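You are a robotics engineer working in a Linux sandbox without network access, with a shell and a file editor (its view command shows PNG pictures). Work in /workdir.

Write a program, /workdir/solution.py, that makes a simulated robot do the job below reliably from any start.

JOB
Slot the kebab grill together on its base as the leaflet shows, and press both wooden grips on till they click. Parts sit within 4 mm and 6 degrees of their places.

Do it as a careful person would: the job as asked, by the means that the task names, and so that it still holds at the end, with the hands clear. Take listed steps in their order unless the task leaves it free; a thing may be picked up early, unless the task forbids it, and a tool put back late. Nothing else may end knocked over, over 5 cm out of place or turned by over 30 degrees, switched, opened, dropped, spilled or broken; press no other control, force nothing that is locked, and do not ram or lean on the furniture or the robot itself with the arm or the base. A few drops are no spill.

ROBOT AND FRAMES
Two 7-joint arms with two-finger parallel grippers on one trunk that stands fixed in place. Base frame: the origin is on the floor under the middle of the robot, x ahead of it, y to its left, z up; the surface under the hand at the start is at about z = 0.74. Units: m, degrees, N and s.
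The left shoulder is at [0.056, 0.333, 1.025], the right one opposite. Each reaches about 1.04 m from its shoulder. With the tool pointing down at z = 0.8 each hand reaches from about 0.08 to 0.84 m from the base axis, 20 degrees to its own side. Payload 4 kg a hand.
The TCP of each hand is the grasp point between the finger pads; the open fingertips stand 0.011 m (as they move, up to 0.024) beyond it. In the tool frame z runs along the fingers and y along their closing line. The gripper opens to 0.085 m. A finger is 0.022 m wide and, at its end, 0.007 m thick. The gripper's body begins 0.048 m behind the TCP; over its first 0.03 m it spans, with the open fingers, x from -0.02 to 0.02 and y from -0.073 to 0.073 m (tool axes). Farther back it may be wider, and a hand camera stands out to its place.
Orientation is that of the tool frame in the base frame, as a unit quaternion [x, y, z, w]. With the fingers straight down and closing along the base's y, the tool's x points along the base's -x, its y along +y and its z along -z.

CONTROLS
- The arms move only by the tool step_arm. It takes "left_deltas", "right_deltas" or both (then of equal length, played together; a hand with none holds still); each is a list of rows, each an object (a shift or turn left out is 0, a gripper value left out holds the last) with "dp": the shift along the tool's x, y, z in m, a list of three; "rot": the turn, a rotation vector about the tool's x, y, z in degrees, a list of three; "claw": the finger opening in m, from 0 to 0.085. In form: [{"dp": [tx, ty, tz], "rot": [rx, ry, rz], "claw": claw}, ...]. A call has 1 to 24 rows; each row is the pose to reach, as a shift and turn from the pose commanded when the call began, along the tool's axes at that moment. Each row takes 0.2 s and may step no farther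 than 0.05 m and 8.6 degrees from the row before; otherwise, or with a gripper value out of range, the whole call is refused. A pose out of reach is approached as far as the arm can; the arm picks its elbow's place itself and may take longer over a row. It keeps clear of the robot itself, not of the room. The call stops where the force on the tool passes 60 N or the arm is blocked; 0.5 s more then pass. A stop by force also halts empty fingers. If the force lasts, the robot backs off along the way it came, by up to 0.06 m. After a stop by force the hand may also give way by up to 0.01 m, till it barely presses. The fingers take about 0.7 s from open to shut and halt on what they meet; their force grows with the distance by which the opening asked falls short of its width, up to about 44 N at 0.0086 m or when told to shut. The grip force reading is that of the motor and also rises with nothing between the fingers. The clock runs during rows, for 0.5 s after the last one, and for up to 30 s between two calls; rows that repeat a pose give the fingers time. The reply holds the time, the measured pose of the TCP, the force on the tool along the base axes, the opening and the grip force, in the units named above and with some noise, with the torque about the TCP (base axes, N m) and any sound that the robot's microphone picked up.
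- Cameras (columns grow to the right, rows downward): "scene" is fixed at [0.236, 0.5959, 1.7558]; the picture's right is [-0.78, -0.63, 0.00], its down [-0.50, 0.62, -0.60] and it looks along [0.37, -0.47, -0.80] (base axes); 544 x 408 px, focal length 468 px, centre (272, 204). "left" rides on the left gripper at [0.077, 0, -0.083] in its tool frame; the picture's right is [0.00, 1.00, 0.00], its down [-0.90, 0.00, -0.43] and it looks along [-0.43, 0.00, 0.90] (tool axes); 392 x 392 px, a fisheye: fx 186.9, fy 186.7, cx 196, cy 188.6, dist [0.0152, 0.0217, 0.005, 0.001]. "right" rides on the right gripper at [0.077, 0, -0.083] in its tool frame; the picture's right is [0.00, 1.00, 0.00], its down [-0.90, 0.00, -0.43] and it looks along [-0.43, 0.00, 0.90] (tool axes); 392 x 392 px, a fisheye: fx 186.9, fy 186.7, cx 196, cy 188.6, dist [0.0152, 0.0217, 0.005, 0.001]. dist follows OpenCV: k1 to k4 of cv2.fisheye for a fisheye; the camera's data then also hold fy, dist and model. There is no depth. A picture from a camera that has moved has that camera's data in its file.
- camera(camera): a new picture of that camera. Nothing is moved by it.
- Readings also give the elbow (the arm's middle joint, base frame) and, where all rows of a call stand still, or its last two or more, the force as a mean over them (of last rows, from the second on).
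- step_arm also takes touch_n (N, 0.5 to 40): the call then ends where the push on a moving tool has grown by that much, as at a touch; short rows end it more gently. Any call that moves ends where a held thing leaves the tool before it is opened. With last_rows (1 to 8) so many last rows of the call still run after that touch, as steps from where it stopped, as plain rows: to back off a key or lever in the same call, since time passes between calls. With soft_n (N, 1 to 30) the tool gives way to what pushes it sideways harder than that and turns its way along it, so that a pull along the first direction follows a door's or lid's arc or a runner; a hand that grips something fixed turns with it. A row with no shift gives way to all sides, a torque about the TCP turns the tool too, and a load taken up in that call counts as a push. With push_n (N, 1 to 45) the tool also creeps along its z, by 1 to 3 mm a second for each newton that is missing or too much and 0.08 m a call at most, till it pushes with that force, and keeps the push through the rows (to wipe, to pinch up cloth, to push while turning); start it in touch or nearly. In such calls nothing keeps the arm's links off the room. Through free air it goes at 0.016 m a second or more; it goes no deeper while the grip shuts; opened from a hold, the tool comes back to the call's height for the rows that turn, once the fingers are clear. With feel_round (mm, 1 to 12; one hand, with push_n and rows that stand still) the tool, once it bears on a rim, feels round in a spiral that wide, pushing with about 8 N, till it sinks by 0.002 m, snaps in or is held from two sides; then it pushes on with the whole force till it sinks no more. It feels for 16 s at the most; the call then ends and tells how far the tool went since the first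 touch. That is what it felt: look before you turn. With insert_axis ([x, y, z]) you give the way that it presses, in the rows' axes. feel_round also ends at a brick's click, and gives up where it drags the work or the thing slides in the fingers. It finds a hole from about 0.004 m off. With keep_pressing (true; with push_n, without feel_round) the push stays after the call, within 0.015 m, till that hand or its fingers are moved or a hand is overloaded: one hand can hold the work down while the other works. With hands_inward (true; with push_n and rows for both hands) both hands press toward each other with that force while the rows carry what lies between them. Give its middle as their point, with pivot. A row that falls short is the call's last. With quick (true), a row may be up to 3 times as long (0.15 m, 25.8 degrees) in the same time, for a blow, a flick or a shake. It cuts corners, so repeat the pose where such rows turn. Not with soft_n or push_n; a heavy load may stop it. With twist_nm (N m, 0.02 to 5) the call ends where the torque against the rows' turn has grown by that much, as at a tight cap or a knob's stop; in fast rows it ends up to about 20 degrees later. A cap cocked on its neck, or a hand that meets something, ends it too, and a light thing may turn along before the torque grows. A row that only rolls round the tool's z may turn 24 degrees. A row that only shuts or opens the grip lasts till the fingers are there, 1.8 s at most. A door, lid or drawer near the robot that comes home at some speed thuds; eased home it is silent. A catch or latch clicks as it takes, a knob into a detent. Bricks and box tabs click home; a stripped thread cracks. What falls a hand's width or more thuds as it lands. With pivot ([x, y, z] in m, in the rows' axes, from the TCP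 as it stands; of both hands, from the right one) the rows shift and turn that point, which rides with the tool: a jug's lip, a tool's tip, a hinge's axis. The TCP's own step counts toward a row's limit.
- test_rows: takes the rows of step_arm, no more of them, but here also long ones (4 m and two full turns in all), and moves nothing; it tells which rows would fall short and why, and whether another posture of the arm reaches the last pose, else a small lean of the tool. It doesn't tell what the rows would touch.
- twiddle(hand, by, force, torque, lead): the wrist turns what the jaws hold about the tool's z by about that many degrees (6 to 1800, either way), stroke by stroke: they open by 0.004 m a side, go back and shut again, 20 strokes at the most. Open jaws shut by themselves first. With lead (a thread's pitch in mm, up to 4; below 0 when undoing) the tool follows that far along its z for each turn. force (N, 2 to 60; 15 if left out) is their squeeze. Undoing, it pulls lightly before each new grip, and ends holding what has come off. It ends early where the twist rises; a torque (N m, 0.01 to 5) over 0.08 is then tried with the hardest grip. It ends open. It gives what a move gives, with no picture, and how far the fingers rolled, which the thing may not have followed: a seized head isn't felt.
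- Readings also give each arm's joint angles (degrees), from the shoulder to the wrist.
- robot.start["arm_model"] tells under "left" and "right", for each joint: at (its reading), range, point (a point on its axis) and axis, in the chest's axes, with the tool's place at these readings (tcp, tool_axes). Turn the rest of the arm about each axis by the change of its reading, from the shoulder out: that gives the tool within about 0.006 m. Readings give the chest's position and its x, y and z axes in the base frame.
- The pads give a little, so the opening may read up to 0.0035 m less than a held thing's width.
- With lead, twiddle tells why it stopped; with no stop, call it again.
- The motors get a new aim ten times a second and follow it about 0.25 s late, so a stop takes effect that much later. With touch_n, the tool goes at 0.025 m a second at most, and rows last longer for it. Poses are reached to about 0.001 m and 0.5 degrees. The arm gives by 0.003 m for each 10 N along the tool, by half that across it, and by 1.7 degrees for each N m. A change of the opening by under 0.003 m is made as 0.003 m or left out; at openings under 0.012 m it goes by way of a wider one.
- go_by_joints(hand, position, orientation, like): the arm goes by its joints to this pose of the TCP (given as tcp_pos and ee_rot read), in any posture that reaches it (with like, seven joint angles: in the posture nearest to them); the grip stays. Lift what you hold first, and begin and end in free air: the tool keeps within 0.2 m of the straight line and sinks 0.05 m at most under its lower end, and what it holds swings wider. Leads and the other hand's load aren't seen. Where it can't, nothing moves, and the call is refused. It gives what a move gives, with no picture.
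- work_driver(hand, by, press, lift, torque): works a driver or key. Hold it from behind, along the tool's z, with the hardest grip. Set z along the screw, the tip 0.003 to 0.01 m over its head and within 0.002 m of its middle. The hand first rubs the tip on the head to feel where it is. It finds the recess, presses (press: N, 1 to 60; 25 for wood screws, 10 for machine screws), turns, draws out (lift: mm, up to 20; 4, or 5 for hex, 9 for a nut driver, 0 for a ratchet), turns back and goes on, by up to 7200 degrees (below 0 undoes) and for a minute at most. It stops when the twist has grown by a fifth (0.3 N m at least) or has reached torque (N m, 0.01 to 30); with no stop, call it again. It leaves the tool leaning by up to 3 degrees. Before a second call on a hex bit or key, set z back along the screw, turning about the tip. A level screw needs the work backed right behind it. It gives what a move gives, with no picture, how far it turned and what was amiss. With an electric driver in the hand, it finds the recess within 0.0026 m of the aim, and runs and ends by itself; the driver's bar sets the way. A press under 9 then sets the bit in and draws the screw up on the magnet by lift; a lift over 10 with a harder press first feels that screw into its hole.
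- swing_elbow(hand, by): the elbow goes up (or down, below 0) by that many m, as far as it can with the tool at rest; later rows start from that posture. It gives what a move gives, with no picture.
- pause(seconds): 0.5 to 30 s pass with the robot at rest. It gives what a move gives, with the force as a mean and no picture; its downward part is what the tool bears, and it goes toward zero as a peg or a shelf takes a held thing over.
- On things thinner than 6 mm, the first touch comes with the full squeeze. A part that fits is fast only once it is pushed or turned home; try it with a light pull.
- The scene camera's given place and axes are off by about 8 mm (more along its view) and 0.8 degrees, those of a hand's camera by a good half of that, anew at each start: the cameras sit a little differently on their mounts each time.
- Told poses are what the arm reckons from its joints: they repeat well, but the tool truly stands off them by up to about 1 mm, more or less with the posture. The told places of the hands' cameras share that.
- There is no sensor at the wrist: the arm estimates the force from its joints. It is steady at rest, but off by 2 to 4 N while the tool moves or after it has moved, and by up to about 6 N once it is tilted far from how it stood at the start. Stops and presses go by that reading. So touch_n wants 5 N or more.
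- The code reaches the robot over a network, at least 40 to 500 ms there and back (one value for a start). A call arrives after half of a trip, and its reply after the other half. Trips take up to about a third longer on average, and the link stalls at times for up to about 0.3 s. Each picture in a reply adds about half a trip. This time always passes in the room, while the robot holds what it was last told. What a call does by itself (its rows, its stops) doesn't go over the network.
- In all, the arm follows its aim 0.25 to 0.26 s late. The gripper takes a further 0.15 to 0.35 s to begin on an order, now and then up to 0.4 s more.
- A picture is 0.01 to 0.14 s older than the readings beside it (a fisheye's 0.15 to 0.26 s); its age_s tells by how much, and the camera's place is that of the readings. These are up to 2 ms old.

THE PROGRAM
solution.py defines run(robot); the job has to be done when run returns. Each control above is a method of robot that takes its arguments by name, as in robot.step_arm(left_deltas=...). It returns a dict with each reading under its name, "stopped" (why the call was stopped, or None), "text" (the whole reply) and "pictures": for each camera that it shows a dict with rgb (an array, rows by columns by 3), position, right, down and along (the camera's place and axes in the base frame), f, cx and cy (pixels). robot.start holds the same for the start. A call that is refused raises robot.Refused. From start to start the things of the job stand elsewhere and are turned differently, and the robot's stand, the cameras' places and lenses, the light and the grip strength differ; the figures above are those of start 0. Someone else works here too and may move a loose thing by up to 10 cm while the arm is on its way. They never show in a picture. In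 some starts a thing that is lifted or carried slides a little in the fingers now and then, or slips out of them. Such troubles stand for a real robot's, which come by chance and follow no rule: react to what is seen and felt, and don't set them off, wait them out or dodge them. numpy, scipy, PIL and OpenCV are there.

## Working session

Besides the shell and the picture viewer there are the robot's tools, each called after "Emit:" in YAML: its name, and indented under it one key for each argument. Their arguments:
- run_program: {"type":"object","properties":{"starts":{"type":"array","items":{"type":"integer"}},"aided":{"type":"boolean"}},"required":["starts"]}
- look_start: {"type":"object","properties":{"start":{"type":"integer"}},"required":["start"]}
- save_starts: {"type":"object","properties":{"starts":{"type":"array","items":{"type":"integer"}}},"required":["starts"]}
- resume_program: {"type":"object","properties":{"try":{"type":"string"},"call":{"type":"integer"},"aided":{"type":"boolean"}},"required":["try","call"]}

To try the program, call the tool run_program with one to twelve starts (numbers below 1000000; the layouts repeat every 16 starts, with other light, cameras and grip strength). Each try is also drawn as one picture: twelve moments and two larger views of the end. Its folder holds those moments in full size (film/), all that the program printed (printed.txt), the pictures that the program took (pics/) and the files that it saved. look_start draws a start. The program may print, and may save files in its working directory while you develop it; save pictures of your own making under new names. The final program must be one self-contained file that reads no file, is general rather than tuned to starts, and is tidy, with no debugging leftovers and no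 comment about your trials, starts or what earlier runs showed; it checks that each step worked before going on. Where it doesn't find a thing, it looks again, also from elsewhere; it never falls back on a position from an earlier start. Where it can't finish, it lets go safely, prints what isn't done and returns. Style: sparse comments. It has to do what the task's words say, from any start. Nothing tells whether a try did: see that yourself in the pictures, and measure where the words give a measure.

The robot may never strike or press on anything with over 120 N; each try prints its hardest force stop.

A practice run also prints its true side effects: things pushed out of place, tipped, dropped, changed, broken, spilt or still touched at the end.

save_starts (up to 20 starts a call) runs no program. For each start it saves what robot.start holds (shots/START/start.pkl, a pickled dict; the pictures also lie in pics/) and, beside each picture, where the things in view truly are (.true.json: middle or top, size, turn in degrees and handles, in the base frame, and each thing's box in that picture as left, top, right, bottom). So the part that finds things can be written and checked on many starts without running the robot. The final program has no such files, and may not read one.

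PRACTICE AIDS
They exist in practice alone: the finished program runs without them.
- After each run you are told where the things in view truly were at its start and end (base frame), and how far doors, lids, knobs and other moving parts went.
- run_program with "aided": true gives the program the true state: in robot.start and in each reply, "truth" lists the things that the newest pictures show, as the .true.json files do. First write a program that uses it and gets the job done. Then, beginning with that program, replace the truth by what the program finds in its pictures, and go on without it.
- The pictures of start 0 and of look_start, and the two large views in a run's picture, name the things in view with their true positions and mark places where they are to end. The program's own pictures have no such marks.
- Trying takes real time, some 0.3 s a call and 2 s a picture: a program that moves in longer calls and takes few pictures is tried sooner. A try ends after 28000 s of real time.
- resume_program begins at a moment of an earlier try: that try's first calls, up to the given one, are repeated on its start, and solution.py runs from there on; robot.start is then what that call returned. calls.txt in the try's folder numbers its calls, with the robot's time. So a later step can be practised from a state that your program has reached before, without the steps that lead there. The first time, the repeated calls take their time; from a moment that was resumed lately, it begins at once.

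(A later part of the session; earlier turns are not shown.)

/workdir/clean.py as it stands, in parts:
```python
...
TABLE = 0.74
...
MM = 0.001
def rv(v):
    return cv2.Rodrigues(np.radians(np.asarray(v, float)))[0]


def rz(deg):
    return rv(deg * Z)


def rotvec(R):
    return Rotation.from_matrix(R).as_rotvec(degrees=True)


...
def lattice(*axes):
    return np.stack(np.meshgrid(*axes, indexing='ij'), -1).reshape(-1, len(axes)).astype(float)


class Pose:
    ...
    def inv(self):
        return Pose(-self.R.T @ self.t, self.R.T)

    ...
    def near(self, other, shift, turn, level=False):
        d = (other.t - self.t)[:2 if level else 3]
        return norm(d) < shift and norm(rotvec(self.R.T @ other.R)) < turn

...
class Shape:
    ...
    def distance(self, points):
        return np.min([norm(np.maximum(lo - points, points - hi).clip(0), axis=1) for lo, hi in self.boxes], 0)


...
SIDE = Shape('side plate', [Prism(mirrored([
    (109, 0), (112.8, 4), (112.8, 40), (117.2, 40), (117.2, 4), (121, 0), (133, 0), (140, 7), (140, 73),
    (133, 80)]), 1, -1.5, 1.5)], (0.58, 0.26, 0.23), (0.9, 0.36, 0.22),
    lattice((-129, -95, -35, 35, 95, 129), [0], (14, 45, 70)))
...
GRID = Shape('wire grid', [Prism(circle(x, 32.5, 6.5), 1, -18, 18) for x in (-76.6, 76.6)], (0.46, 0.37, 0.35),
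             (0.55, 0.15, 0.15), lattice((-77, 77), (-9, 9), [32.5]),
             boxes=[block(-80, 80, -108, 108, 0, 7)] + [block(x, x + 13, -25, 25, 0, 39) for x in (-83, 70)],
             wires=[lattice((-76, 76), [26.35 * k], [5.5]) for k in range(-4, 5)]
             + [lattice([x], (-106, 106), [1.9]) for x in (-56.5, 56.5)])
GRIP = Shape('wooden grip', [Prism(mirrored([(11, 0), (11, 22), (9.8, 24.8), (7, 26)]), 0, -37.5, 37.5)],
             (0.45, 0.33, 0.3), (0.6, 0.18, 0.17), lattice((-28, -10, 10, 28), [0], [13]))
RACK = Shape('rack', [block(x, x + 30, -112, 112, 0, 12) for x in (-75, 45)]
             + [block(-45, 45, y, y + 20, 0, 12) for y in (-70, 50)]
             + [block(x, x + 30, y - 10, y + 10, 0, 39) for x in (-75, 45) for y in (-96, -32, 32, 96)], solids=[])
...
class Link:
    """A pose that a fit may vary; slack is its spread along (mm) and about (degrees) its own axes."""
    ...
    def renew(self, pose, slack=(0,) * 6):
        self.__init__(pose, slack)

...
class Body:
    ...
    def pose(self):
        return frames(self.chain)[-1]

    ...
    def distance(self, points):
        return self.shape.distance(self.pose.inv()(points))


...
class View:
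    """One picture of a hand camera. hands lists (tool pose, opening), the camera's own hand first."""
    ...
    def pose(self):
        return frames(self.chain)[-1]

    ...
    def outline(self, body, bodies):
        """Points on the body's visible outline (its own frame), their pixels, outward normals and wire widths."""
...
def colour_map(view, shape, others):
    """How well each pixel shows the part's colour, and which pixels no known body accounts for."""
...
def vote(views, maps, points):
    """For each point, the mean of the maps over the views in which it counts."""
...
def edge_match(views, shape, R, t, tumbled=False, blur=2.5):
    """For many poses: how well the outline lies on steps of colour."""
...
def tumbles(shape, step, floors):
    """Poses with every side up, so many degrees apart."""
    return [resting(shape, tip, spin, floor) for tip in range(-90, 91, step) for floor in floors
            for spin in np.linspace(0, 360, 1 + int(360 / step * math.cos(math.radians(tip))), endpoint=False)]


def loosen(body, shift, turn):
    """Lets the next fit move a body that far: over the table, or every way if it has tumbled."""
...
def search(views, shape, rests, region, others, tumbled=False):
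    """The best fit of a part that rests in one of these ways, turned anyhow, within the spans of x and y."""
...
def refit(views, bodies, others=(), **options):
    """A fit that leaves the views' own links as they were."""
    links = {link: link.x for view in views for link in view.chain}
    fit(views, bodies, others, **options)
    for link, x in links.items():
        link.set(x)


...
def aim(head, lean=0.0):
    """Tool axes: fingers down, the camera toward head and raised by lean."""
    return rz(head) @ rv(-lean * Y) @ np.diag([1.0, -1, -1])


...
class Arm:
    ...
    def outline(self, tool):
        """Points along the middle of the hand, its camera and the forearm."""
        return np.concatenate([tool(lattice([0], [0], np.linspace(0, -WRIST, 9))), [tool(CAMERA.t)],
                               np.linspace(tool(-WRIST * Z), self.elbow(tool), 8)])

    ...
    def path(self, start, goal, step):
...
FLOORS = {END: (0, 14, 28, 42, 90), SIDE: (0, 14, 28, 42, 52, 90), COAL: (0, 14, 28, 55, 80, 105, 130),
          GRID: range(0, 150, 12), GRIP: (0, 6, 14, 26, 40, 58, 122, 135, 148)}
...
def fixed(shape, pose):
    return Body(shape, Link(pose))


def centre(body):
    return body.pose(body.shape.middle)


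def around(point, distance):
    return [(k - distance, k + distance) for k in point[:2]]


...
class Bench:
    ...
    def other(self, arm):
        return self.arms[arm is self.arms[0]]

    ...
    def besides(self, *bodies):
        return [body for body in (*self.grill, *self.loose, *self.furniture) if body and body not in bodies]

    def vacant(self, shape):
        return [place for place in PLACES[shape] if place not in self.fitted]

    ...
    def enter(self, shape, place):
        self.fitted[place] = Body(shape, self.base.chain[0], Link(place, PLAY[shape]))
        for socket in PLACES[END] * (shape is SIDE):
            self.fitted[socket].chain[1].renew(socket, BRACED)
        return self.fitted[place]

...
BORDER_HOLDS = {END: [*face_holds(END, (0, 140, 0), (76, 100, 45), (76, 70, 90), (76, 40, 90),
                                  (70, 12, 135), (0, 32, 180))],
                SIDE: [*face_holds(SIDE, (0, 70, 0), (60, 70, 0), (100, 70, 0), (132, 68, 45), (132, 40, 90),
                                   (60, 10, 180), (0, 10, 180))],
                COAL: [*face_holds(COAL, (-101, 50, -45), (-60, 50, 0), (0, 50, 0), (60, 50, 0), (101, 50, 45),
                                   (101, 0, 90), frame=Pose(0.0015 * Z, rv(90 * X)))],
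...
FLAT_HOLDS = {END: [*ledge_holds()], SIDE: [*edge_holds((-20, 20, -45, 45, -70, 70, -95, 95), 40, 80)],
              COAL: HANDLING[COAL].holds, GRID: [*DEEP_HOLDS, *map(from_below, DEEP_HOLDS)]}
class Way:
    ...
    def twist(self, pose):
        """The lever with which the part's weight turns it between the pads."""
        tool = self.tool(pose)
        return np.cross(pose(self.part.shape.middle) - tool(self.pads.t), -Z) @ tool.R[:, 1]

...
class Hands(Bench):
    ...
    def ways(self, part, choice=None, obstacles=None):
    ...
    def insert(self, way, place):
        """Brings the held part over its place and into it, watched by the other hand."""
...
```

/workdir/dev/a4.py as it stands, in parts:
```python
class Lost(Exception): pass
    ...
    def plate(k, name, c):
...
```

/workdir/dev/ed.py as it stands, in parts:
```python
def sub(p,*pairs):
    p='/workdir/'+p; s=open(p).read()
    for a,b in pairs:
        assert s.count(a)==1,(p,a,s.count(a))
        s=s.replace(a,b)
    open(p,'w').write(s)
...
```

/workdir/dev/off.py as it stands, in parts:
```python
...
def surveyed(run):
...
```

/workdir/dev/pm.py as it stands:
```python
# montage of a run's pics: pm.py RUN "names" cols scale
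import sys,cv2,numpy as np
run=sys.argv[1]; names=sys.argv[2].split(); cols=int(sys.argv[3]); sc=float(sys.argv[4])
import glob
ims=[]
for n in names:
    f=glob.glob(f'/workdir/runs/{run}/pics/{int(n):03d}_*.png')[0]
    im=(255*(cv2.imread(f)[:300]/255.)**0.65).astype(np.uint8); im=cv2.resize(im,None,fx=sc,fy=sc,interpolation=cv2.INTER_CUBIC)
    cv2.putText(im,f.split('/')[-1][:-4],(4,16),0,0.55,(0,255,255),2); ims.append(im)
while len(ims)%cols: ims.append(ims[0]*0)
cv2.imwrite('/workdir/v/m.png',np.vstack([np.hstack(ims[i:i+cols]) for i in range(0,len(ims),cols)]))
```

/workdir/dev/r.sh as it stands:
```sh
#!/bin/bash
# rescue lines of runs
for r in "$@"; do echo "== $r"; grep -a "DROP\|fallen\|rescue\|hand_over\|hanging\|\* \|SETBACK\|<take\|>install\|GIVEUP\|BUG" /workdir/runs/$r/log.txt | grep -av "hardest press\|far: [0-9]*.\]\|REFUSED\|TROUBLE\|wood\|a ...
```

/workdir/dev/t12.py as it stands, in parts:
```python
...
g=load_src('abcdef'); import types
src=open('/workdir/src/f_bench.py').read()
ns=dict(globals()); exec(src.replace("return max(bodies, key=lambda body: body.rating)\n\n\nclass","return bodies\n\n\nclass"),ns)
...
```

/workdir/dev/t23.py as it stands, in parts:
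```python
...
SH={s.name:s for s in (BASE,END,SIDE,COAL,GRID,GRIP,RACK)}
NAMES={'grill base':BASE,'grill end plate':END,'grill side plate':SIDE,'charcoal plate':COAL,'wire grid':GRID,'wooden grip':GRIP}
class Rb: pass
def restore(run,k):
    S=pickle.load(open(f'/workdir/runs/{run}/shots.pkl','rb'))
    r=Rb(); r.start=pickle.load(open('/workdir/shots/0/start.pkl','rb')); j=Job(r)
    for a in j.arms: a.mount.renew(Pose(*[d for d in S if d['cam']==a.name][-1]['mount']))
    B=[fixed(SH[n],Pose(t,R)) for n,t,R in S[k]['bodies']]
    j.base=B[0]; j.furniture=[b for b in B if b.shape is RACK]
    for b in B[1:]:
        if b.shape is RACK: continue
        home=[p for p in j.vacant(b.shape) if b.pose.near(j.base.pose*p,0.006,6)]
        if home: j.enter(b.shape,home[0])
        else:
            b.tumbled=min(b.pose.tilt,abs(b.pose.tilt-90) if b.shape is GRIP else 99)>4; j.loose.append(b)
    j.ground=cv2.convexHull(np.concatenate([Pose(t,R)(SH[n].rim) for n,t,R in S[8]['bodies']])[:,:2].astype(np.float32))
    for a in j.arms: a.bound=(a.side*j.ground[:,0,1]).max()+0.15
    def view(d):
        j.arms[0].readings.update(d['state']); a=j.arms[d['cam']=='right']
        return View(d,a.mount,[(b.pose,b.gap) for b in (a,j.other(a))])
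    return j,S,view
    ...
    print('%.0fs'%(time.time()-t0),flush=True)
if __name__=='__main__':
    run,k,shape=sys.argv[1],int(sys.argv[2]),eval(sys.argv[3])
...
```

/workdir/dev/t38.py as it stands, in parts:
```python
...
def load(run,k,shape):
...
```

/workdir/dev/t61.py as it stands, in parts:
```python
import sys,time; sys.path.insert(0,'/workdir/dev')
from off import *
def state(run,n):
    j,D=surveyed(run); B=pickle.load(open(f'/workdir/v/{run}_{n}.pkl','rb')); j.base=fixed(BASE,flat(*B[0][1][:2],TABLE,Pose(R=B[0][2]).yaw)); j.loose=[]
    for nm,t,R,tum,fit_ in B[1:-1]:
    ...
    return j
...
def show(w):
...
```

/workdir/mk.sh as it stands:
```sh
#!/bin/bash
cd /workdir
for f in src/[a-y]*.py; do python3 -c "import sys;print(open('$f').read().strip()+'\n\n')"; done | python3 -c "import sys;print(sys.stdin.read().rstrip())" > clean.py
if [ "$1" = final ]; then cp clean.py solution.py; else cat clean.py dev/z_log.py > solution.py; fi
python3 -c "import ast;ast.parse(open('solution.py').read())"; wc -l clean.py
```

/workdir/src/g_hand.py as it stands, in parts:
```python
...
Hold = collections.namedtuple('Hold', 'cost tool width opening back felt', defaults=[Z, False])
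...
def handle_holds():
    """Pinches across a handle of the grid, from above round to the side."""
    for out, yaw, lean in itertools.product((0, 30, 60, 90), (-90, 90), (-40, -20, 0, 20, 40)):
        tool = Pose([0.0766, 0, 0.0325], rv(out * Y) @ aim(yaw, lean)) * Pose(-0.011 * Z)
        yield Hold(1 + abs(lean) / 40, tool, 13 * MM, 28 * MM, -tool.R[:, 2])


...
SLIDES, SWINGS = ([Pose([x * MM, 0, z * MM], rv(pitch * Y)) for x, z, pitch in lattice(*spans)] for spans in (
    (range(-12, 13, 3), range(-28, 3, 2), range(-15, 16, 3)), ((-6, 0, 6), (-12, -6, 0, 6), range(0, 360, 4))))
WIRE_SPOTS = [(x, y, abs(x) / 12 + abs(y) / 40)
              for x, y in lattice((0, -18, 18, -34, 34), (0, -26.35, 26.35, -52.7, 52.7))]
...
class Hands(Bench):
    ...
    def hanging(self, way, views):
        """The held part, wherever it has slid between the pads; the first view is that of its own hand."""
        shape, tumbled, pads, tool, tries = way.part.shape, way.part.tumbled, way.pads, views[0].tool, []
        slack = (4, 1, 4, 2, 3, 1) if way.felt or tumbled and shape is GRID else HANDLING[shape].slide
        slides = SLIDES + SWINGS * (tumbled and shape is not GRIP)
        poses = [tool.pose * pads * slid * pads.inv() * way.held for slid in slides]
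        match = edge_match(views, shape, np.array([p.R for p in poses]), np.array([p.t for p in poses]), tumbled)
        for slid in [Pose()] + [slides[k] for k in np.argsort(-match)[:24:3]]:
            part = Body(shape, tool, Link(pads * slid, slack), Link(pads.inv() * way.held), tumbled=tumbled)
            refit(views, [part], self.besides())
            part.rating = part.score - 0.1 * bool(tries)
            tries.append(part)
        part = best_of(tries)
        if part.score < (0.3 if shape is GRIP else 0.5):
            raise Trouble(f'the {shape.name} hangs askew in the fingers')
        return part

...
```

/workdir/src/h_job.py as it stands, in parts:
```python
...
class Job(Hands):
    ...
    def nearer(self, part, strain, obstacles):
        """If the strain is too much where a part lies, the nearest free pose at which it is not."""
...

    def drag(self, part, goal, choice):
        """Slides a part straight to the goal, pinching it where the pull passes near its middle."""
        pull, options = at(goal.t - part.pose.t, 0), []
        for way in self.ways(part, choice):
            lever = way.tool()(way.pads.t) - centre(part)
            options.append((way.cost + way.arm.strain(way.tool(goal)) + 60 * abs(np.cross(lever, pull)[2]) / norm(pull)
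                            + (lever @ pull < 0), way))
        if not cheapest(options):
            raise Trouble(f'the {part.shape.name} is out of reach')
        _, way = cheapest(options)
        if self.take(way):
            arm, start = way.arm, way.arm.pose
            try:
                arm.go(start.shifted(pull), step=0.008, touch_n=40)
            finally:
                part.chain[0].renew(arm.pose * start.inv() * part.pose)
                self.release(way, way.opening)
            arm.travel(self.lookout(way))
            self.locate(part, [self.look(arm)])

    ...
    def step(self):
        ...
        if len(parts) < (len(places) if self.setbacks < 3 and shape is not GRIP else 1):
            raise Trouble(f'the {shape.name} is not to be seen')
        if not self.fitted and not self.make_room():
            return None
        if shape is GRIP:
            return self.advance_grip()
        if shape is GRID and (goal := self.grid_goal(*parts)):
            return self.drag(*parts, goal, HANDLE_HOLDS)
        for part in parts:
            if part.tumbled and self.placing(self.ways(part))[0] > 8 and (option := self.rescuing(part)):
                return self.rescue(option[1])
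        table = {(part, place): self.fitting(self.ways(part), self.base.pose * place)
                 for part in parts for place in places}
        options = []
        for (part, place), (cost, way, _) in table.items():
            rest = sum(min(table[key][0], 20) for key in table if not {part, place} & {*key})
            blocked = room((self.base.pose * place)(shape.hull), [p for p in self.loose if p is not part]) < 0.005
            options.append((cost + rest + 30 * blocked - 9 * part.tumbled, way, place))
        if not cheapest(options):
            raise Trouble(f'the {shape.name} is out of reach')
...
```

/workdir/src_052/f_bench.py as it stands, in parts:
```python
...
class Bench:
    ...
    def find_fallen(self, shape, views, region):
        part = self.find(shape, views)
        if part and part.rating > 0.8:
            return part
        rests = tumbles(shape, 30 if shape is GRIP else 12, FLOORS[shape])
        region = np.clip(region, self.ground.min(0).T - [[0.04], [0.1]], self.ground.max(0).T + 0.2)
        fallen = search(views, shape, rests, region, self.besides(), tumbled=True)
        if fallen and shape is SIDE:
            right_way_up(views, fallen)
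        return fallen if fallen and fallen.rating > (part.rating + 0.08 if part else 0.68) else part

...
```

View /workdir/v/m.png

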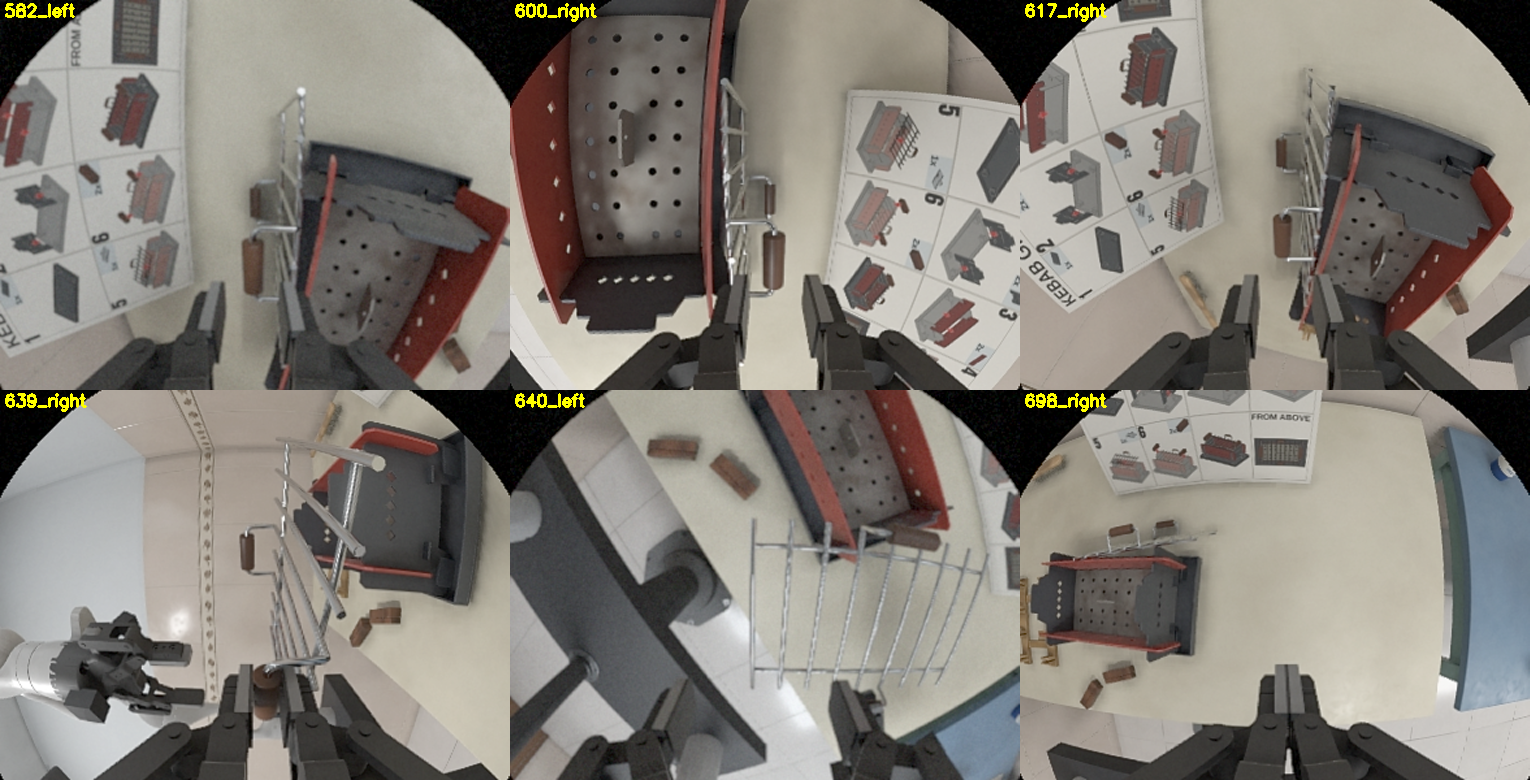

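```bash
cd /workdir; export OMP_NUM_THREADS=1; cat > dev/t63.py <<'EOF'
import sys; sys.path.insert(0,'/workdir/dev')
from t23 import *
import off
def restore2(run,base_run,k):
    S=pickle.load(open(f'/workdir/runs/{run}/shots.pkl','rb')); j,D=off.surveyed(base_run)
    B=[fixed(SH[n],Pose(t,R)) for n,t,R in S[k]['bodies']]; j.base=B[0]; j.loose=[]
    for b in B[1:]:
        if b.shape in(RACK,GRID): continue
        home=[p for p in j.vacant(b.shape) if b.pose.near(j.base.pose*p,0.006,6)]
        j.enter(b.shape,home[0]) if home else j.loose.append(b)
    def view(d):
        j.arms[0].readings.update(d['state']); a=j.arms[d['cam']=='right']
        return View(d,a.mount,[(b.pose,b.gap) for b in (a,j.other(a))])
    return j,S,view
if __name__=='__main__':
  j,S,view=restore2('053_start69','052_start69',10)
  P0=[Pose(t,R) for n,t,R in S[10]['bodies'] if n=='wire grid'][0]
  for k in eval(sys.argv[1]):
    V=[view(d) for d in S[k:k+8]]; T=[t for d in S[k:k+8] for t in d['truth'] if t['name']=='wire grid'][0]
    best=None
    for tilt in (0,-5,5):
      for yaw in (-4,0,4):
        R=rz(yaw)@P0.R@rv(tilt*Y); b=loosen(Body(GRID,Link(Pose(T['centre']-R@GRID.middle,R)),tumbled=True),10,6); refit(V,[b],j.besides(),reaches=(6,6,4,4,2.5,2))
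        if not best or b.score>best.score: best=b
    b=best; tint=vote(V,[colour_map(v,GRID,j.besides()) for v in V],b.pose(GRID.spots))
    print(k,T['centre'],T['tilt'],'true fit',centre(b),'%.0f'%b.pose.tilt,'score %.2f'%b.score,b.seen,'tint',tint,[len(v.outline(b,[b])[0]) for v in V],'edge %.2f'%edge_match(V,GRID,b.pose.R[None],b.pose.t[None],True)[0])
    t0=time.time(); p=search(V,GRID,tumbles(GRID,12,FLOORS[GRID]),around(np.array([.62,-.03]),0.16),j.besides(),tumbled=True); print('   search',p and (centre(p),p.pose.tilt,p.rating,p.score),'%.0fs'%(time.time()-t0),flush=True)
EOF
(python3 dev/t63.py "(16,0)" > v/a.txt 2>&1 &); python3 dev/t63.py "(24,32)"; sleep 5; cat v/a.txt
```

```text
24 [0.692, -0.01, 0.818] 68 true fit [ 0.691 -0.009  0.819] 68 score 0.65 386 tint [0.62  0.545 0.807 0.775] [66, 25, 75, 88, 66, 0, 76, 62] edge 0.95
   search (array([ 0.691, -0.009,  0.818]), 68.02314550109615, np.float64(0.6529562982005142), np.float64(0.6529562982005142)) 68s
32 [0.692, -0.01, 0.818] 68 true fit [ 0.691 -0.01   0.818] 68 score 0.67 407 tint [0.634 0.721 0.738 0.864] [64, 0, 78, 63, 64, 21, 76, 88] edge 0.96
   search (array([ 0.653, -0.02 ,  0.822]), 94.33820174600639, np.float64(0.4632352941176471), np.float64(0.4632352941176471)) 67s
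16 [0.692, -0.01, 0.818] 68 true fit [ 0.691 -0.009  0.819] 68 score 0.72 337 tint [0.578 0.693 0.768 0.813] [65, 3, 75, 69, 66, 30, 76, 84] edge 0.89
   search (array([ 0.675, -0.004,  0.817]), 79.38611953600942, np.float64(0.6380597014925373), np.float64(0.6380597014925373)) 67s
0 [0.685, -0.012, 0.819] 73 true fit [ 0.685 -0.011  0.819] 73 score 0.69 391 tint [0.569 0.584 0.718 0.791] [67, 6, 74, 89, 67, 7, 77, 89] edge 0.96
   search (array([ 0.685, -0.011,  0.819]), 73.20037702609638, np.float64(0.6957605985037406), np.float64(0.6957605985037406)) 67s
```

```bash
cd /workdir; export OMP_NUM_THREADS=1; cat > dev/t64.py <<'EOF'
import sys; sys.path.insert(0,'/workdir/dev')
from t63 import *
j,S,view=restore2('053_start69','052_start69',13)
V=[view(S[14]),view(S[15])]
part=Body(GRID,Link([Pose(t,R) for n,t,R in S[13]['fit'][1]][0]),tumbled=True)
print(centre(part))
tool=V[0].tool
W=[w for w in j.ways(part,BORDER_HOLDS[GRID]) if w.arm.name=='right']
way=min(W,key=lambda w:norm(centre(fixed(GRID,tool.pose*w.held))-[.48,-.1,.95])); print(centre(fixed(GRID,tool.pose*way.held)),way.held.inv().t,way.held.inv().R[:,2])
pads=way.pads
ROLLS=[Pose([x*MM,0,z*MM],rv([roll,pitch,0])) for x,z,roll,pitch in lattice(range(-8,9,4),(-6,-3,0,3),range(-24,25,2),range(-15,16,3))]
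poses=[tool.pose*pads*s*pads.inv()*way.held for s in ROLLS]
t0=time.time(); m=edge_match(V,GRID,np.array([p.R for p in poses]),np.array([p.t for p in poses]),True); print(len(poses),time.time()-t0)
for k in np.argsort(-m)[:48:3]:
    s=ROLLS[k]; b=Body(GRID,tool,Link(pads*s,(4,1,4,2,3,1)),Link(pads.inv()*way.held),tumbled=True); refit(V,[b],j.besides())
    r=pads.inv()*b.chain[1].pose
    print('%.2f'%m[k],s.t*1e3,rotvec(s.R),'->',(r.t*1e3).round(1),rotvec(r.R).round(1),'%.2f'%b.score,b.seen,centre(b),'%.0f'%b.pose.tilt)
EOF
python3 dev/t64.py
```

```text
[ 0.683 -0.013  0.821]
[ 0.479 -0.099  0.95 ] [0.087 0.004 0.033] [-0.94  -0.342 -0.   ]
5500 0.1368579864501953
0.52 [ 8.  0. -6.] [-6.  6.  0.] -> [ 5.9  0.2 -5.5] [-4.9  1.3  1.9] 0.76 257 [ 0.476 -0.093  0.957] 5
0.47 [ 8.  0. -6.] [-6.  3.  0.] -> [ 5.9  0.2 -5.5] [-4.9  1.3  1.9] 0.75 256 [ 0.476 -0.093  0.957] 5
0.45 [ 0.  0. -3.] [-6.  0.  0.] -> [ 5.2  0.  -4.7] [-4.9  1.1  1.9] 0.77 252 [ 0.477 -0.094  0.957] 5
0.44 [ 0.  0. -6.] [-6. -3.  0.] -> [ 5.9  0.2 -5.5] [-4.9  1.3  1.9] 0.75 256 [ 0.476 -0.093  0.957] 5
0.43 [ 4.  0. -6.] [-6. -3.  0.] -> [ 6.2  0.3 -5.6] [-4.9  1.4  2. ] 0.67 257 [ 0.476 -0.093  0.957] 5
0.41 [-4.  0. -3.] [-6. -3.  0.] -> [ 5.1  0.1 -4.6] [-4.9  1.1  1.9] 0.75 254 [ 0.477 -0.094  0.957] 5
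0.41 [-8.  0.  0.] [-6.  0.  0.] -> [-3.5  1.6 -3.7] [-5.1  0.6  2.2] 0.45 258 [ 0.485 -0.096  0.956] 6
0.41 [-4.  0. -6.] [-6. -9.  0.] -> [-5.2 -0.2 -3.9] [-5.  -9.4  0.9] 0.32 244 [ 0.474 -0.09   0.957] 5
0.40 [ 0.  0. -3.] [-6. -3.  0.] -> [ 5.7  0.2 -5.3] [-4.9  1.2  1.9] 0.75 256 [ 0.477 -0.093  0.957] 5
0.40 [-8.  0. -3.] [-6.  0.  0.] -> [-3.3  2.4 -4.4] [-5.6  0.1  2.2] 0.52 259 [ 0.484 -0.095  0.956] 6
0.40 [ 8.  0. -6.] [-2.  9.  0.] -> [ 6.8  0.6 -5. ] [-1.9  4.4  0.7] 0.41 252 [ 0.479 -0.096  0.952] 2
0.39 [ 8.  0. -3.] [ 6. -6.  0.] -> [ 5.7  0.1 -1.8] [ 5.7 -8.3 -0.2] 0.26 226 [ 0.464 -0.093  0.943] 6
0.39 [-4.  0. -6.] [-10.   0.   0.] -> [ 2.5 -0.2 -5. ] [-5.8  0.8  1.3] 0.50 256 [ 0.479 -0.093  0.958] 6
0.39 [-4.  0. -3.] [10.  9.  0.] -> [-2.5  0.2 -4.4] [10.6  8.9 -0.8] 0.17 252 [ 0.491 -0.105  0.937] 10
0.39 [-4.  0.  0.] [ 6. -6.  0.] -> [ 0.6 -0.  -1.5] [ 6.2 -3.8  0.5] 0.27 234 [ 0.475 -0.097  0.943] 6
0.38 [ 8.  0. -3.] [20. 12.  0.] -> [ 8.8 -1.5 -3.9] [20.  13.3 -0.7] 0.31 256 [ 0.483 -0.112  0.929] 20
```

```bash
cd /workdir; export OMP_NUM_THREADS=1; cat > v/e.py <<'EOF'
import sys; sys.path.insert(0,'/workdir/dev')
from ed import *
sub('src/g_hand.py',('''        tool = Pose([0.0766, 0, 0.0325], rv(out * Y) @ aim(yaw, lean)) * Pose(-0.011 * Z)
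        yield Hold(1 + abs(lean) / 40, tool, 13 * MM, 28 * MM, -tool.R[:, 2])''','''        tool = Pose([0.0766, 0, 0.033], rv(out * Y) @ aim(yaw, lean)) * Pose(-0.012 * Z)
        yield Hold(1 + abs(lean) / 40, tool, 13 * MM, 22 * MM, -tool.R[:, 2])'''),
('''WIRE_SPOTS = [''','''ROLLS = [Pose([x * MM, 0, z * MM], rv([roll, pitch, 0]))
         for x, z, roll, pitch in lattice(range(-8, 9, 4), range(-6, 4, 3), range(-30, 31, 2), range(-15, 16, 3))]
WIRE_SPOTS = ['''),
('''SLIDES + SWINGS * (tumbled and shape is not GRIP)''','''SLIDES + {GRIP: [], GRID: ROLLS}.get(shape, SWINGS) * tumbled'''))
sub('src/f_bench.py',('''        return fallen if fallen and fallen.rating > (part.rating + 0.08 if part else 0.68) else part''',
'''        least = part.rating + 0.08 if part else 0.58 if shape is GRID else 0.68
        return fallen if fallen and fallen.rating > least else part'''))
EOF
python3 v/e.py; python3 dev/off.py 052_start69 "(0.58,0.068,85)" 6 "[0.6,0.05]" 3
```

```text
1874 clean.py
```

Emit:
resume_program:
  try: "052_start69"
  call: 460
  aided: true

```text
start 69: the program ran to its end; ended at 1118 s after 162 calls; force stops 0; side effects: none; picture: runs/054_start69/film.png
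truly, at the start (base frame, m): grill base middle [0.58, 0.068, 0.758], turned 85.0 degrees; grill end plate middle [0.582, 0.39, 0.827], turned 0.0 degrees; grill end plate middle [0.646, 0.39, 0.827], turned 0.0 degrees; grill side plate middle [0.454, 0.39, 0.792], turned -90.0 degrees; grill side plate middle [0.518, 0.39, 0.792], turned -90.0 degrees; charcoal plate middle [0.434, -0.257, 0.761], turned -97.0 degrees; wire grid middle [0.673, -0.372, 0.759], turned 5.0 degrees; wooden grip middle [0.377, 0.199, 0.751], turned -132.0 degrees; wooden grip middle [0.43, 0.107, 0.751], turned -167.0 degrees; leaflet middle [0.912, -0.085, 0.873], turned -92.0 degrees
truly, at the end (base frame, m): grill base middle [0.58, 0.068, 0.758], turned 85.0 degrees; grill end plate middle [0.591, 0.183, 0.827], turned -95.0 degrees; grill end plate middle [0.57, -0.046, 0.827], turned -95.0 degrees; grill side plate middle [0.644, 0.063, 0.832], turned -95.0 degrees; grill side plate middle [0.516, 0.074, 0.832], turned -95.0 degrees; charcoal plate middle [0.58, 0.069, 0.816], turned -95.0 degrees; wire grid middle [0.582, 0.069, 0.887], turned -95.0 degrees; wooden grip middle [0.377, 0.199, 0.751], turned -132.0 degrees; wooden grip middle [0.43, 0.107, 0.751], turned -167.0 degrees
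```

```bash
cd /workdir; cut -c1-200 runs/054_start69/log.txt | tail -n +19 | grep -av "^ *[0-9.]* *\(end\|side\|char\|wood\|base\)" | head -40
```

```text
 896.8    find wire grid None
 896.8   fallen wire grid ('wire[ 0.685 -0.012  0.819] y1', '0.70', True, 'err [0.1 0.5 0.1] t73/73')
 896.8     wire[ 0.685 -0.012  0.819] y1 0.70 err [0.1 0.5 0.1] t73/73
 896.8  >rescue left wire[ 0.685 -0.012  0.819] y1 w13  lean17 c1.0
 937.5    track [8] wire[ 0.684 -0.011  0.821] y2 wire 0.62/87 err [-0.9  0.7  2.3] t73/73
 937.5    track [8] wire[ 0.683 -0.012  0.823] y2 wire 0.61/92 err [-1.8  0.1  4.1] t73/73
 943.8    track [9] wire[ 0.684 -0.011  0.82 ] y1 wire 0.71/91 err [-0.9  0.9  1. ] t73/73
 943.8    track [8, 9] wire[ 0.684 -0.011  0.82 ] y1 wire 0.66/182 err [-0.7  0.9  1.4] t73/73
 958.6   <take left wire[ 0.684 -0.011  0.82 ] y1 w13  lean17 c1.0 gap 0.0136 force 34.0 span 0.648 [35. 50.  4. 57.  7. 59. 55.]
 958.6   >hand_over left wire[ 0.684 -0.011  0.82 ] y1 w13  lean17 c1.0 right wire[ 0.48 -0.1   0.95] y-90 w56  lean0 c0.0
 965.0      * REFUSED go_by_joints left it found no way there; nothing moved [ 0.672  -0.011   1.1631] [34. 46.  3. 19.  6. 93. 60.] [ 0.48  -0.011  1.164] [   4.   29.    0.  107.  -93.   87. -133.]
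 965.0      * REFUSED go_by_joints left it found no way there; nothing moved [ 0.672  -0.011   1.1631] [34. 46.  3. 19.  6. 93. 60.] [ 0.573 -0.011  1.163] [ 14.  23.   0.  76. -49.  64. -48.]
 965.0      * REFUSED go_by_joints left it found no way there; nothing moved [ 0.672  -0.011   1.1631] [34. 46.  3. 19.  6. 93. 60.] [ 0.621 -0.011  1.163] [ 23.  29.   0.  54. -18.  71.  -3.]
 965.0      * REFUSED go_by_joints left it found no way there; nothing moved [ 0.672  -0.011   1.1631] [34. 46.  3. 19.  6. 93. 60.] [ 0.573 -0.011  1.163] [ 14.  23.   0.  76. -49.  64. -48.]
 965.0      * REFUSED go_by_joints left it found no way there; nothing moved [ 0.672  -0.011   1.1631] [34. 46.  3. 19.  6. 93. 60.] [ 0.48  -0.011  1.164] [   4.   29.    0.  107.  -93.   87. -133.]
 965.0      * REFUSED go_by_joints left it found no way there; nothing moved [ 0.672  -0.011   1.1631] [34. 46.  3. 19.  6. 93. 60.] [ 0.573 -0.011  1.163] [ 14.  23.   0.  76. -49.  64. -48.]
 965.0      * REFUSED go_by_joints left it found no way there; nothing moved [ 0.672  -0.011   1.1631] [34. 46.  3. 19.  6. 93. 60.] [ 0.48  -0.011  1.164] [   4.   29.    0.  107.  -93.   87. -133.]
 993.9    hanging #10 slid [-1.3  0.7 -0.8] [11.3  2.1  0.1] 0.78 err [-1.2  2.3 -1.8] t12/11
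 993.9   <hand_over left wire[ 0.684 -0.011  0.82 ] y1 w13  lean28 c1.0 cpu 1
 993.9   >hand_over left wire[ 0.684 -0.011  0.82 ] y1 w13  lean28 c1.0 right wire[ 0.48 -0.1   0.95] y-90 w56  lean0 c0.0
1025.6    hanging #12 slid [ 1.  -1.  -1.3] [ 1.6  0.1 -0.1] 0.78 err [-0.7  1.5 -1.3] t2/2
1041.1   <hand_over right wire[ 0.48  -0.099  0.947] y-90 w56  lean2 c0.0 cpu 1
1041.1   >install right wire[ 0.48  -0.099  0.947] y-90 w56  lean2 c0.0 P[0.    0.    0.128] y90
1059.4    <vantage P[0.54  0.229 0.97 ] y-0 cpu 0
1070.0     track [14, 15] base[0.58  0.068 0.758] y85 base 0.74/50 end  0.72/106 end  0.64/173 side 0.74/271 side 0.54/121 char 0.84/136 err [-0.5  0.2  0.4] t0/0 play [-0.  -0.4  0.1  0.4 -0.1  0.1] 
1070.0     track [14, 15] base[0.581 0.09  0.759] y85 base 0.42/77 end  0.29/85 end  0.13/163 side 0.62/278 side 0.40/131 char 0.57/163 err [ 1.3 21.7  0.6] t0/0 play [-0.3 -0.5 -0.1  0.6 -0.   0.1] [
1070.0     track [14, 15] base[0.707 0.083 0.758] y85 base 0.11/121 end  0.25/106 end  0.07/111 side 0.15/9 side 0.62/275 char 0.15/77 err [127.   14.8   0.2] t0/0 play [-0.3 -2.   0.   0.5  0.  -0.1]
1070.0     track [14, 15] base[0.58  0.068 0.759] y85 base 0.76/50 end  0.72/106 end  0.66/173 side 0.74/271 side 0.56/121 char 0.84/135 err [-0.4  0.2  0.5] t0/0 play [-0.1 -0.4  0.1  0.4 -0.1  0.1] 
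1070.0     hanging #14 slid [0.1 0.5 1.1] [-0.6 -0.7 -0.2] 0.74 err [-1.7 -0.9  0.4] t0/1
1070.0    gauge #14 off [  0.5  -0.4 -44.3] [-0.63 -0.53 -0.07] slid [0. 0. 0.] [0. 0. 0.] wire 0.73/300 base 0.73/51 end  0.69/108 end  0.64/176 side 0.74/268 side 0.52/122 char 0.83/135 err [-1.6 -1
1092.0    steps True 180.5:-2.2 177.5:-1.1 176.0:-1.5 173.7:-1.0 171.3:-1.0 170.1:-1.0 168.3:-2.4 165.6:-1.8 157.6:-0.9 149.7:-1.2 147.2:-1.0 144.6:-0.4 142.7:-1.3 141.4:0.0 seat 140.7 F [ 0.1 -1.   0
1092.0    track [16, 17] base[0.58  0.068 0.758] y85 base 0.66/75 end  0.73/104 end  0.61/192 side 0.66/341 side 0.39/67 char 0.80/147 err [-0.4 -0.   0.4] t0/1 play [-0.3 -0.1  0.   0.2 -0.  -0. ] [ 
1092.0    track [16, 17] base[0.574 0.013 0.758] y86 base 0.37/118 end  0.10/54 end  0.30/118 side 0.41/260 side 0.37/53 char 0.61/103 err [ -6.5 -55.4  -0.4] t0/0 play [-0.2 -0.3 -0.   0.3 -0.  -0.2]
1092.0    track [16, 17] base[0.701 0.001 0.758] y85 base 0.23/127 end  0.23/26 end  0.07/134 side 0.20/11 side 0.44/261 char 0.10/133 err [120.9 -67.2   0.2] t0/0 play [ 0.7 -0.1  0.2 -1.6 -0.1  0. ]
1092.0    track [16, 17] base[0.58  0.068 0.758] y85 base 0.65/74 end  0.72/103 end  0.61/192 side 0.66/341 side 0.37/67 char 0.81/145 err [-0.3 -0.   0.3] t0/1 play [-0.3 -0.1 -0.   0.2 -0.  -0. ] [ 
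1097.3    track [18, 19] base[0.58  0.069 0.758] y85 base 0.91/50 end  0.78/108 end  0.59/161 side 0.63/275 side 0.50/151 char 0.63/174 wire 0.87/291 err [0.  0.7 0.3] t0/1 play [-0.1  0.6 -0.2  0.1 -
1097.3    track [18, 19] base[0.579 0.069 0.758] y85 base 0.91/50 end  0.76/109 end  0.59/163 side 0.65/273 side 0.50/151 char 0.62/174 wire 0.87/292 err [-0.5  0.9  0.2] t0/0 play [-0.1  0.7 -0.3 -0.
1097.3    track [18, 19] base[0.708 0.057 0.759] y85 base 0.14/77 end  0.21/103 end  0.14/134 side 0.05/106 side 0.66/259 char 0.06/179 wire 0.16/215 err [127.9 -10.9   0.5] t0/0 play [ 0.6  0.6  0.1 
1097.3    track [18, 19] base[0.58  0.069 0.758] y85 base 0.91/50 end  0.78/108 end  0.59/158 side 0.65/272 side 0.53/141 char 0.63/175 wire 0.86/292 err [-0.1  0.8  0.2] t0/1 play [-0.1  0.7 -0.2  0.
1097.3    track [18, 19] base[0.58  0.069 0.758] y85 base 0.92/49 end  0.77/112 end  0.60/160 side 0.64/277 side 0.52/153 char 0.36/157 wire 0.88/290 err [-0.1  0.8  0.2] t0/0 play [-1.3  0.6  0.1 -0.
```

```bash
cd /workdir; export OMP_NUM_THREADS=1; python3 dev/off.py 052_start65 "(0.557,0.036,-90)" 4 "[0.46,0.2]" 3
```

```text
1874 clean.py
```

Emit:
resume_program:
  try: "052_start65"
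  call: 631
  aided: true

```text
start 65: the program ran to its end; ended at 1791 s after 300 calls; force stops 0; side effects: none; picture: runs/055_start65/film.png
truly, at the start (base frame, m): grill base middle [0.555, 0.038, 0.758], turned -90.0 degrees; grill end plate middle [0.532, 0.39, 0.827], turned 0.0 degrees; grill end plate middle [0.596, 0.39, 0.827], turned 0.0 degrees; grill side plate middle [0.404, 0.39, 0.792], turned -90.0 degrees; grill side plate middle [0.468, 0.39, 0.792], turned -90.0 degrees; charcoal plate middle [0.397, -0.285, 0.761], turned -105.0 degrees; wire grid middle [0.606, -0.283, 0.759], turned -100.0 degrees; wooden grip middle [0.403, 0.025, 0.751], turned -98.0 degrees; wooden grip middle [0.329, -0.006, 0.751], turned -4.0 degrees
truly, at the end (base frame, m): grill base middle [0.556, 0.037, 0.758], turned -90.0 degrees; grill end plate middle [0.557, 0.152, 0.827], turned -90.0 degrees; grill end plate middle [0.557, -0.078, 0.827], turned -90.0 degrees; grill side plate middle [0.446, 0.202, 0.741], turned -152.0 degrees; grill side plate middle [0.62, 0.037, 0.832], turned -90.0 degrees; charcoal plate middle [0.397, -0.285, 0.761], turned -105.0 degrees; wire grid middle [0.606, -0.283, 0.759], turned -100.0 degrees; wooden grip middle [0.403, 0.025, 0.751], turned -98.0 degrees; wooden grip middle [0.329, -0.006, 0.751], turned -4.0 degrees
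Setback: the part slipped out of the fingers
Setback: the part slipped out of the fingers
Setback: the part slipped out of the fingers
```

```bash
cd /workdir; W=170 dev/r.sh 055_start65 | head -40
```

```text
== 055_start65
1227.8 fallen side plate ('side[0.445 0.204 0.741] y22', '0.95', True, 'err [-0.3 -0.6 -0.3] t90/88')
1227.8 >rescue left side[0.445 0.204 0.741] y22 w80 lean2 c6.8
1281.8 <take none 1 gap 0.0847
1281.8 >rescue left side[0.445 0.205 0.742] y22 w80 lean15 c5.4
1343.2 <take left side[0.444 0.205 0.741] y22 w80 lean15 c5.4 gap 0.0799 force 33.9 span 0.330 [ 40. 38. 15. 130. 28. 5. 101.]
1343.2 >hand_over left side[0.444 0.205 0.741] y22 w80 lean15 c5.4 right side[ 0.48 -0.1 1.042] y-53 w3 lean39 c4.7
1347.8 * left [0.4215 0.1963 0.7789] F [-1.6 -1.6 0.5] gap 0.071 [' 5 (left hand): the held thing left the tool'] [ 38. 33. 12. 129. 28. 9. 102.]
1347.8 SETBACK Trouble('the part slipped out of the fingers') END, [0.557, -0.077, 0.827], -90.0, 0)
1452.6 fallen side plate ('side[0.445 0.204 0.74 ] y24', '0.98', True, 'err [ 0.3 -1.4 -0.5] t90/88')
1452.6 >rescue left side[0.445 0.204 0.74 ] y24 w80 lean2 c16.8
1509.3 <take none 2 gap 0.0851
1509.3 >rescue left side[0.445 0.204 0.742] y24 w80 lean2 c9.3
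1562.0 <take none 3 gap 0.0847
1562.0 >rescue left side[0.446 0.203 0.742] y24 w80 lean15 c7.0
1608.7 <take left side[0.445 0.203 0.742] y25 w80 lean15 c7.0 gap 0.0799 force 31.7 span 0.333 [ 41. 38. 16. 129. 22. 5. -77.]
1608.7 >hand_over left side[0.445 0.203 0.742] y25 w80 lean15 c7.0 right side[ 0.48 -0.1 1.042] y-53 w3 lean39 c4.7
1614.2 * left [0.425 0.1925 0.7776] F [-0.5 -1.4 -0.3] gap 0.0688 [' 4 (left hand): the held thing left the tool'] [ 40. 34. 14. 128. 22. 9. -75.]
1614.2 SETBACK Trouble('the part slipped out of the fingers') END, [0.557, -0.078, 0.827], -90.0, 0)
1723.0 fallen side plate ('side[0.445 0.202 0.74 ] y-152', '0.99', True, 'err [-0.7 -0.9 -0.6] t90/88')
1723.0 >rescue left side[0.445 0.202 0.74 ] y-152 w80 lean2 c17.5
1780.7 * left [0.4029 0.1871 0.759 ] F [ 0.2 -0.6 0.9] gap 0.071 [' 1 (left hand): the held thing left the tool'] [ 21. 37. -0. 123. -4. 19. 134.]
1780.7 SETBACK Trouble('the part slipped out of the fingers') END, [0.557, -0.078, 0.827], -90.0, 0)
1790.8 GIVEUP
```

```bash
cd /workdir; for f in runs/0[345]*/log.txt; do grep -a -A4 -E "<take .*side.* 0\.74[0-9 ]\] .* w(7[0-9]|8[0-9]) " $f | grep -av "track\|^--\|REFUSED\|TROUBLE\|SETBACK\|>hand_over\|<hand_over" | sed -E 's/ span .*//; s/  +/ /g; s/stopped in row//' | cut -c1-125 | sed "s|^|${f:5:12} |" | head -9; done | head -50; python3 dev/pm.py 055_start65 "$(ls runs/055_start65/pics | grep 'left.png' | sed 's/_.*//' | sort -n | sed -n '5,10p' | tr '\n' ' ')" 3 1.2
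```

```text
034_start7/l 1021.0 <take left side[0.507 0.08 0.742] y-163 w80 lean1 c2.2 gap 0.0799 force 34.8
034_start7/l 1024.4 * left [0.4878 0.074 0.7759] F [-1.5 0.9 -3.2] gap 0.0799 ['hardest press of base, trunk or arm so far: 57 N', 'stops 
034_start7/l 1029.8 * left [ 0.4807 -0.018 1.033 ] F [ 0.5 1.6 -2.2] gap 0.0799 ['hardest press of base, trunk or arm so far: 57 N', 'stop
034_start7/l 1032.5 * left [ 0.4764 -0.079 1.0324] F [-1.2 1.4 -3.7] gap 0.0799 ['hardest press of base, trunk or arm so far: 57 N', 'stop
046_start49/  854.2 <take right side[ 0.697 -0.077 0.747] y79 w80 lean2 c8.7 gap 0.08 force 31.8
051_start120  921.0 <take left side[0.367 0.361 0.742] y89 w80 lean1 c8.1 gap 0.0801 force 34.1
051_start120  949.6 hanging #58 slid [0.1 0.2 0.8] [ 2. 72.2 1.4] 0.96 err [-0.8 1.7 0.9] t43/43
051_start127 1118.7 <take left side[0.44 0.306 0.749] y82 w80 lean16 c4.8 gap 0.0801 force 25.3
051_start127 1142.9 hanging #66 slid [-6.9 -0.4 -3. ] [-0.2 66.1 0.7] 0.89 err [3.8 7.1 2.4] t50/50
055_start65/ 1343.2 <take left side[0.444 0.205 0.741] y22 w80 lean15 c5.4 gap 0.0799 force 33.9
055_start65/ 1347.8 * left [0.4215 0.1963 0.7789] F [-1.6 -1.6 0.5] gap 0.071 [' 5 (left hand): the held thing left the tool; the commande
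055_start65/ 1608.7 <take left side[0.445 0.203 0.742] y25 w80 lean15 c7.0 gap 0.0799 force 31.7
055_start65/ 1614.2 * left [0.425 0.1925 0.7776] F [-0.5 -1.4 -0.3] gap 0.0688 [' 4 (left hand): the held thing left the tool; the command
```

View /workdir/v/m.png

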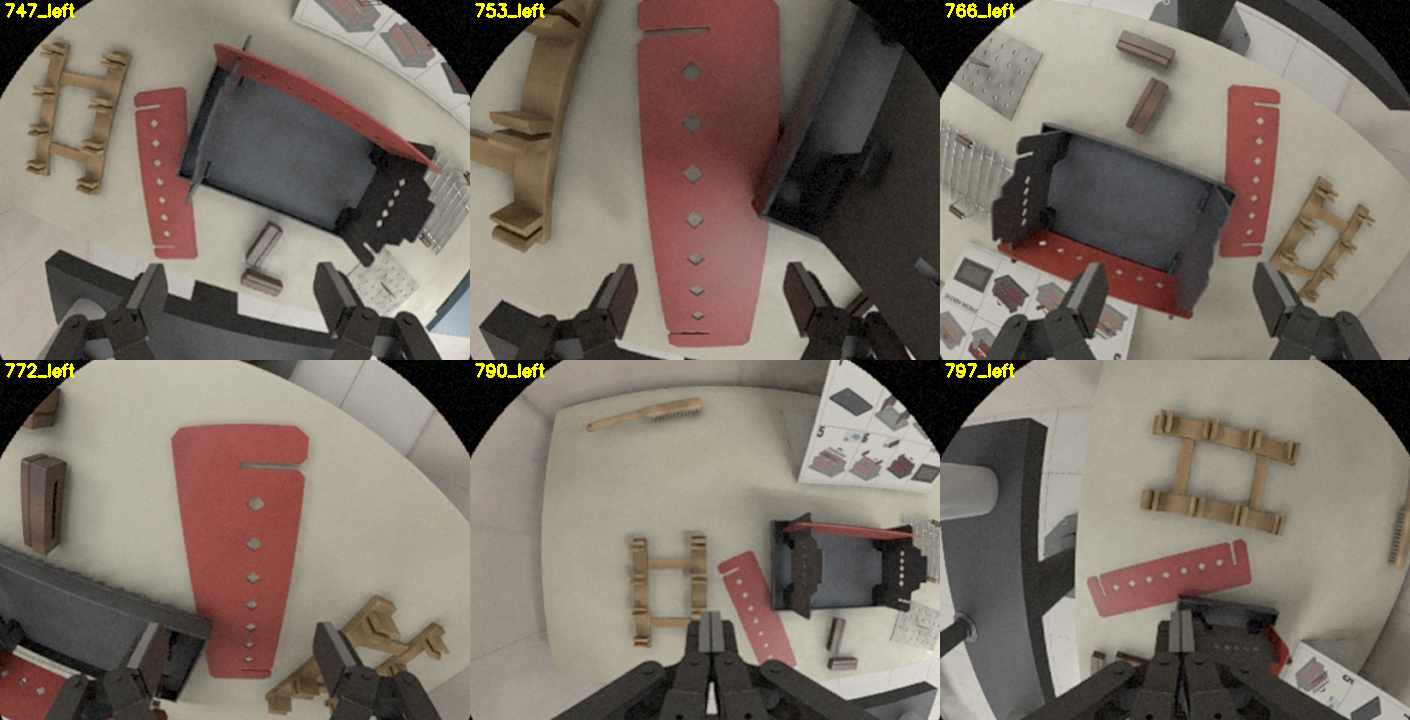

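```bash
cd /workdir; export OMP_NUM_THREADS=1; cat > v/e.py <<'EOF'
import sys; sys.path.insert(0,'/workdir/dev')
from ed import *
sub('src/h_job.py',('''    def drag(self, part, goal, choice):''','''    def way_out(self, plate):
        """A fallen plate can slide under the base, which stands on feet; gives a pose that is clear of it."""
        def gap(pose):
            return self.base.distance(pose(underside) + 0.01 * Z).min()

        underside = plate.shape.hull[plate.pose(plate.shape.hull)[:, 2] < TABLE + 0.008]
        tucked = len(underside) > len(plate.shape.hull) / 5 and gap(plate.pose) < 0.01
        return tucked and self.nearer(plate, lambda pose: 9 * (gap(pose) < 0.02), self.besides(plate))

    def drag(self, part, goal, choice):'''),
('''        for part in parts:
            if part.tumbled''','''        for part in parts:
            if shape is not GRID and (goal := self.way_out(part)):
                return self.drag(part, goal, FLAT_HOLDS[shape])
            if part.tumbled'''))
EOF
python3 v/e.py; ./mk.sh; cat > dev/t65.py <<'EOF'
import sys; sys.path.insert(0,'/workdir/dev')
from t61 import *
for n in (485,688):
    j=state('052_start65',n); part=[p for p in j.loose if p.tumbled][0]
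    g=j.way_out(part); print(g and (g.t-part.pose.t))
    if g:
        j.take=lambda w: print('drag by',show(w))
        j.drag(part,g,FLAT_HOLDS[SIDE]); part.chain[0].renew(g)
        W=sorted(j.ways(part,FLAT_HOLDS[SIDE]),key=lambda w:w.cost+60*abs(w.twist(part.pose))); print([show(w) for w in W[:2]])
EOF
python3 dev/t65.py;  python3 dev/off.py 052_start65 "(0.557,0.036,-90)" 4 "[0.46,0.2]" 2
```

```text
1885 clean.py
[-0.08 -0.01  0.  ]
drag by right w80 c3.2 at [-45.  11.  40.] dir [-0. -1. -0.] lean 2 twist -45 swing 74
['left w80 c2.2 at [20. 11. 40.] dir [-0. -1. -0.] lean 2 twist 20 swing 0', 'right w80 c3.1 at [-20.  11.  40.] dir [-0. -1. -0.] lean 2 twist -20 swing 0']
[-0.1 -0.   0. ]
drag by right w80 c3.0 at [-45.  11.  40.] dir [ 0. -1. -0.] lean 2 twist -45 swing 74
['left w80 c2.2 at [20. 11. 40.] dir [ 0. -1. -0.] lean 2 twist 20 swing 0', 'right w80 c3.1 at [-20.  11.  40.] dir [ 0. -1. -0.] lean 2 twist -20 swing 0']
1885 clean.py
```

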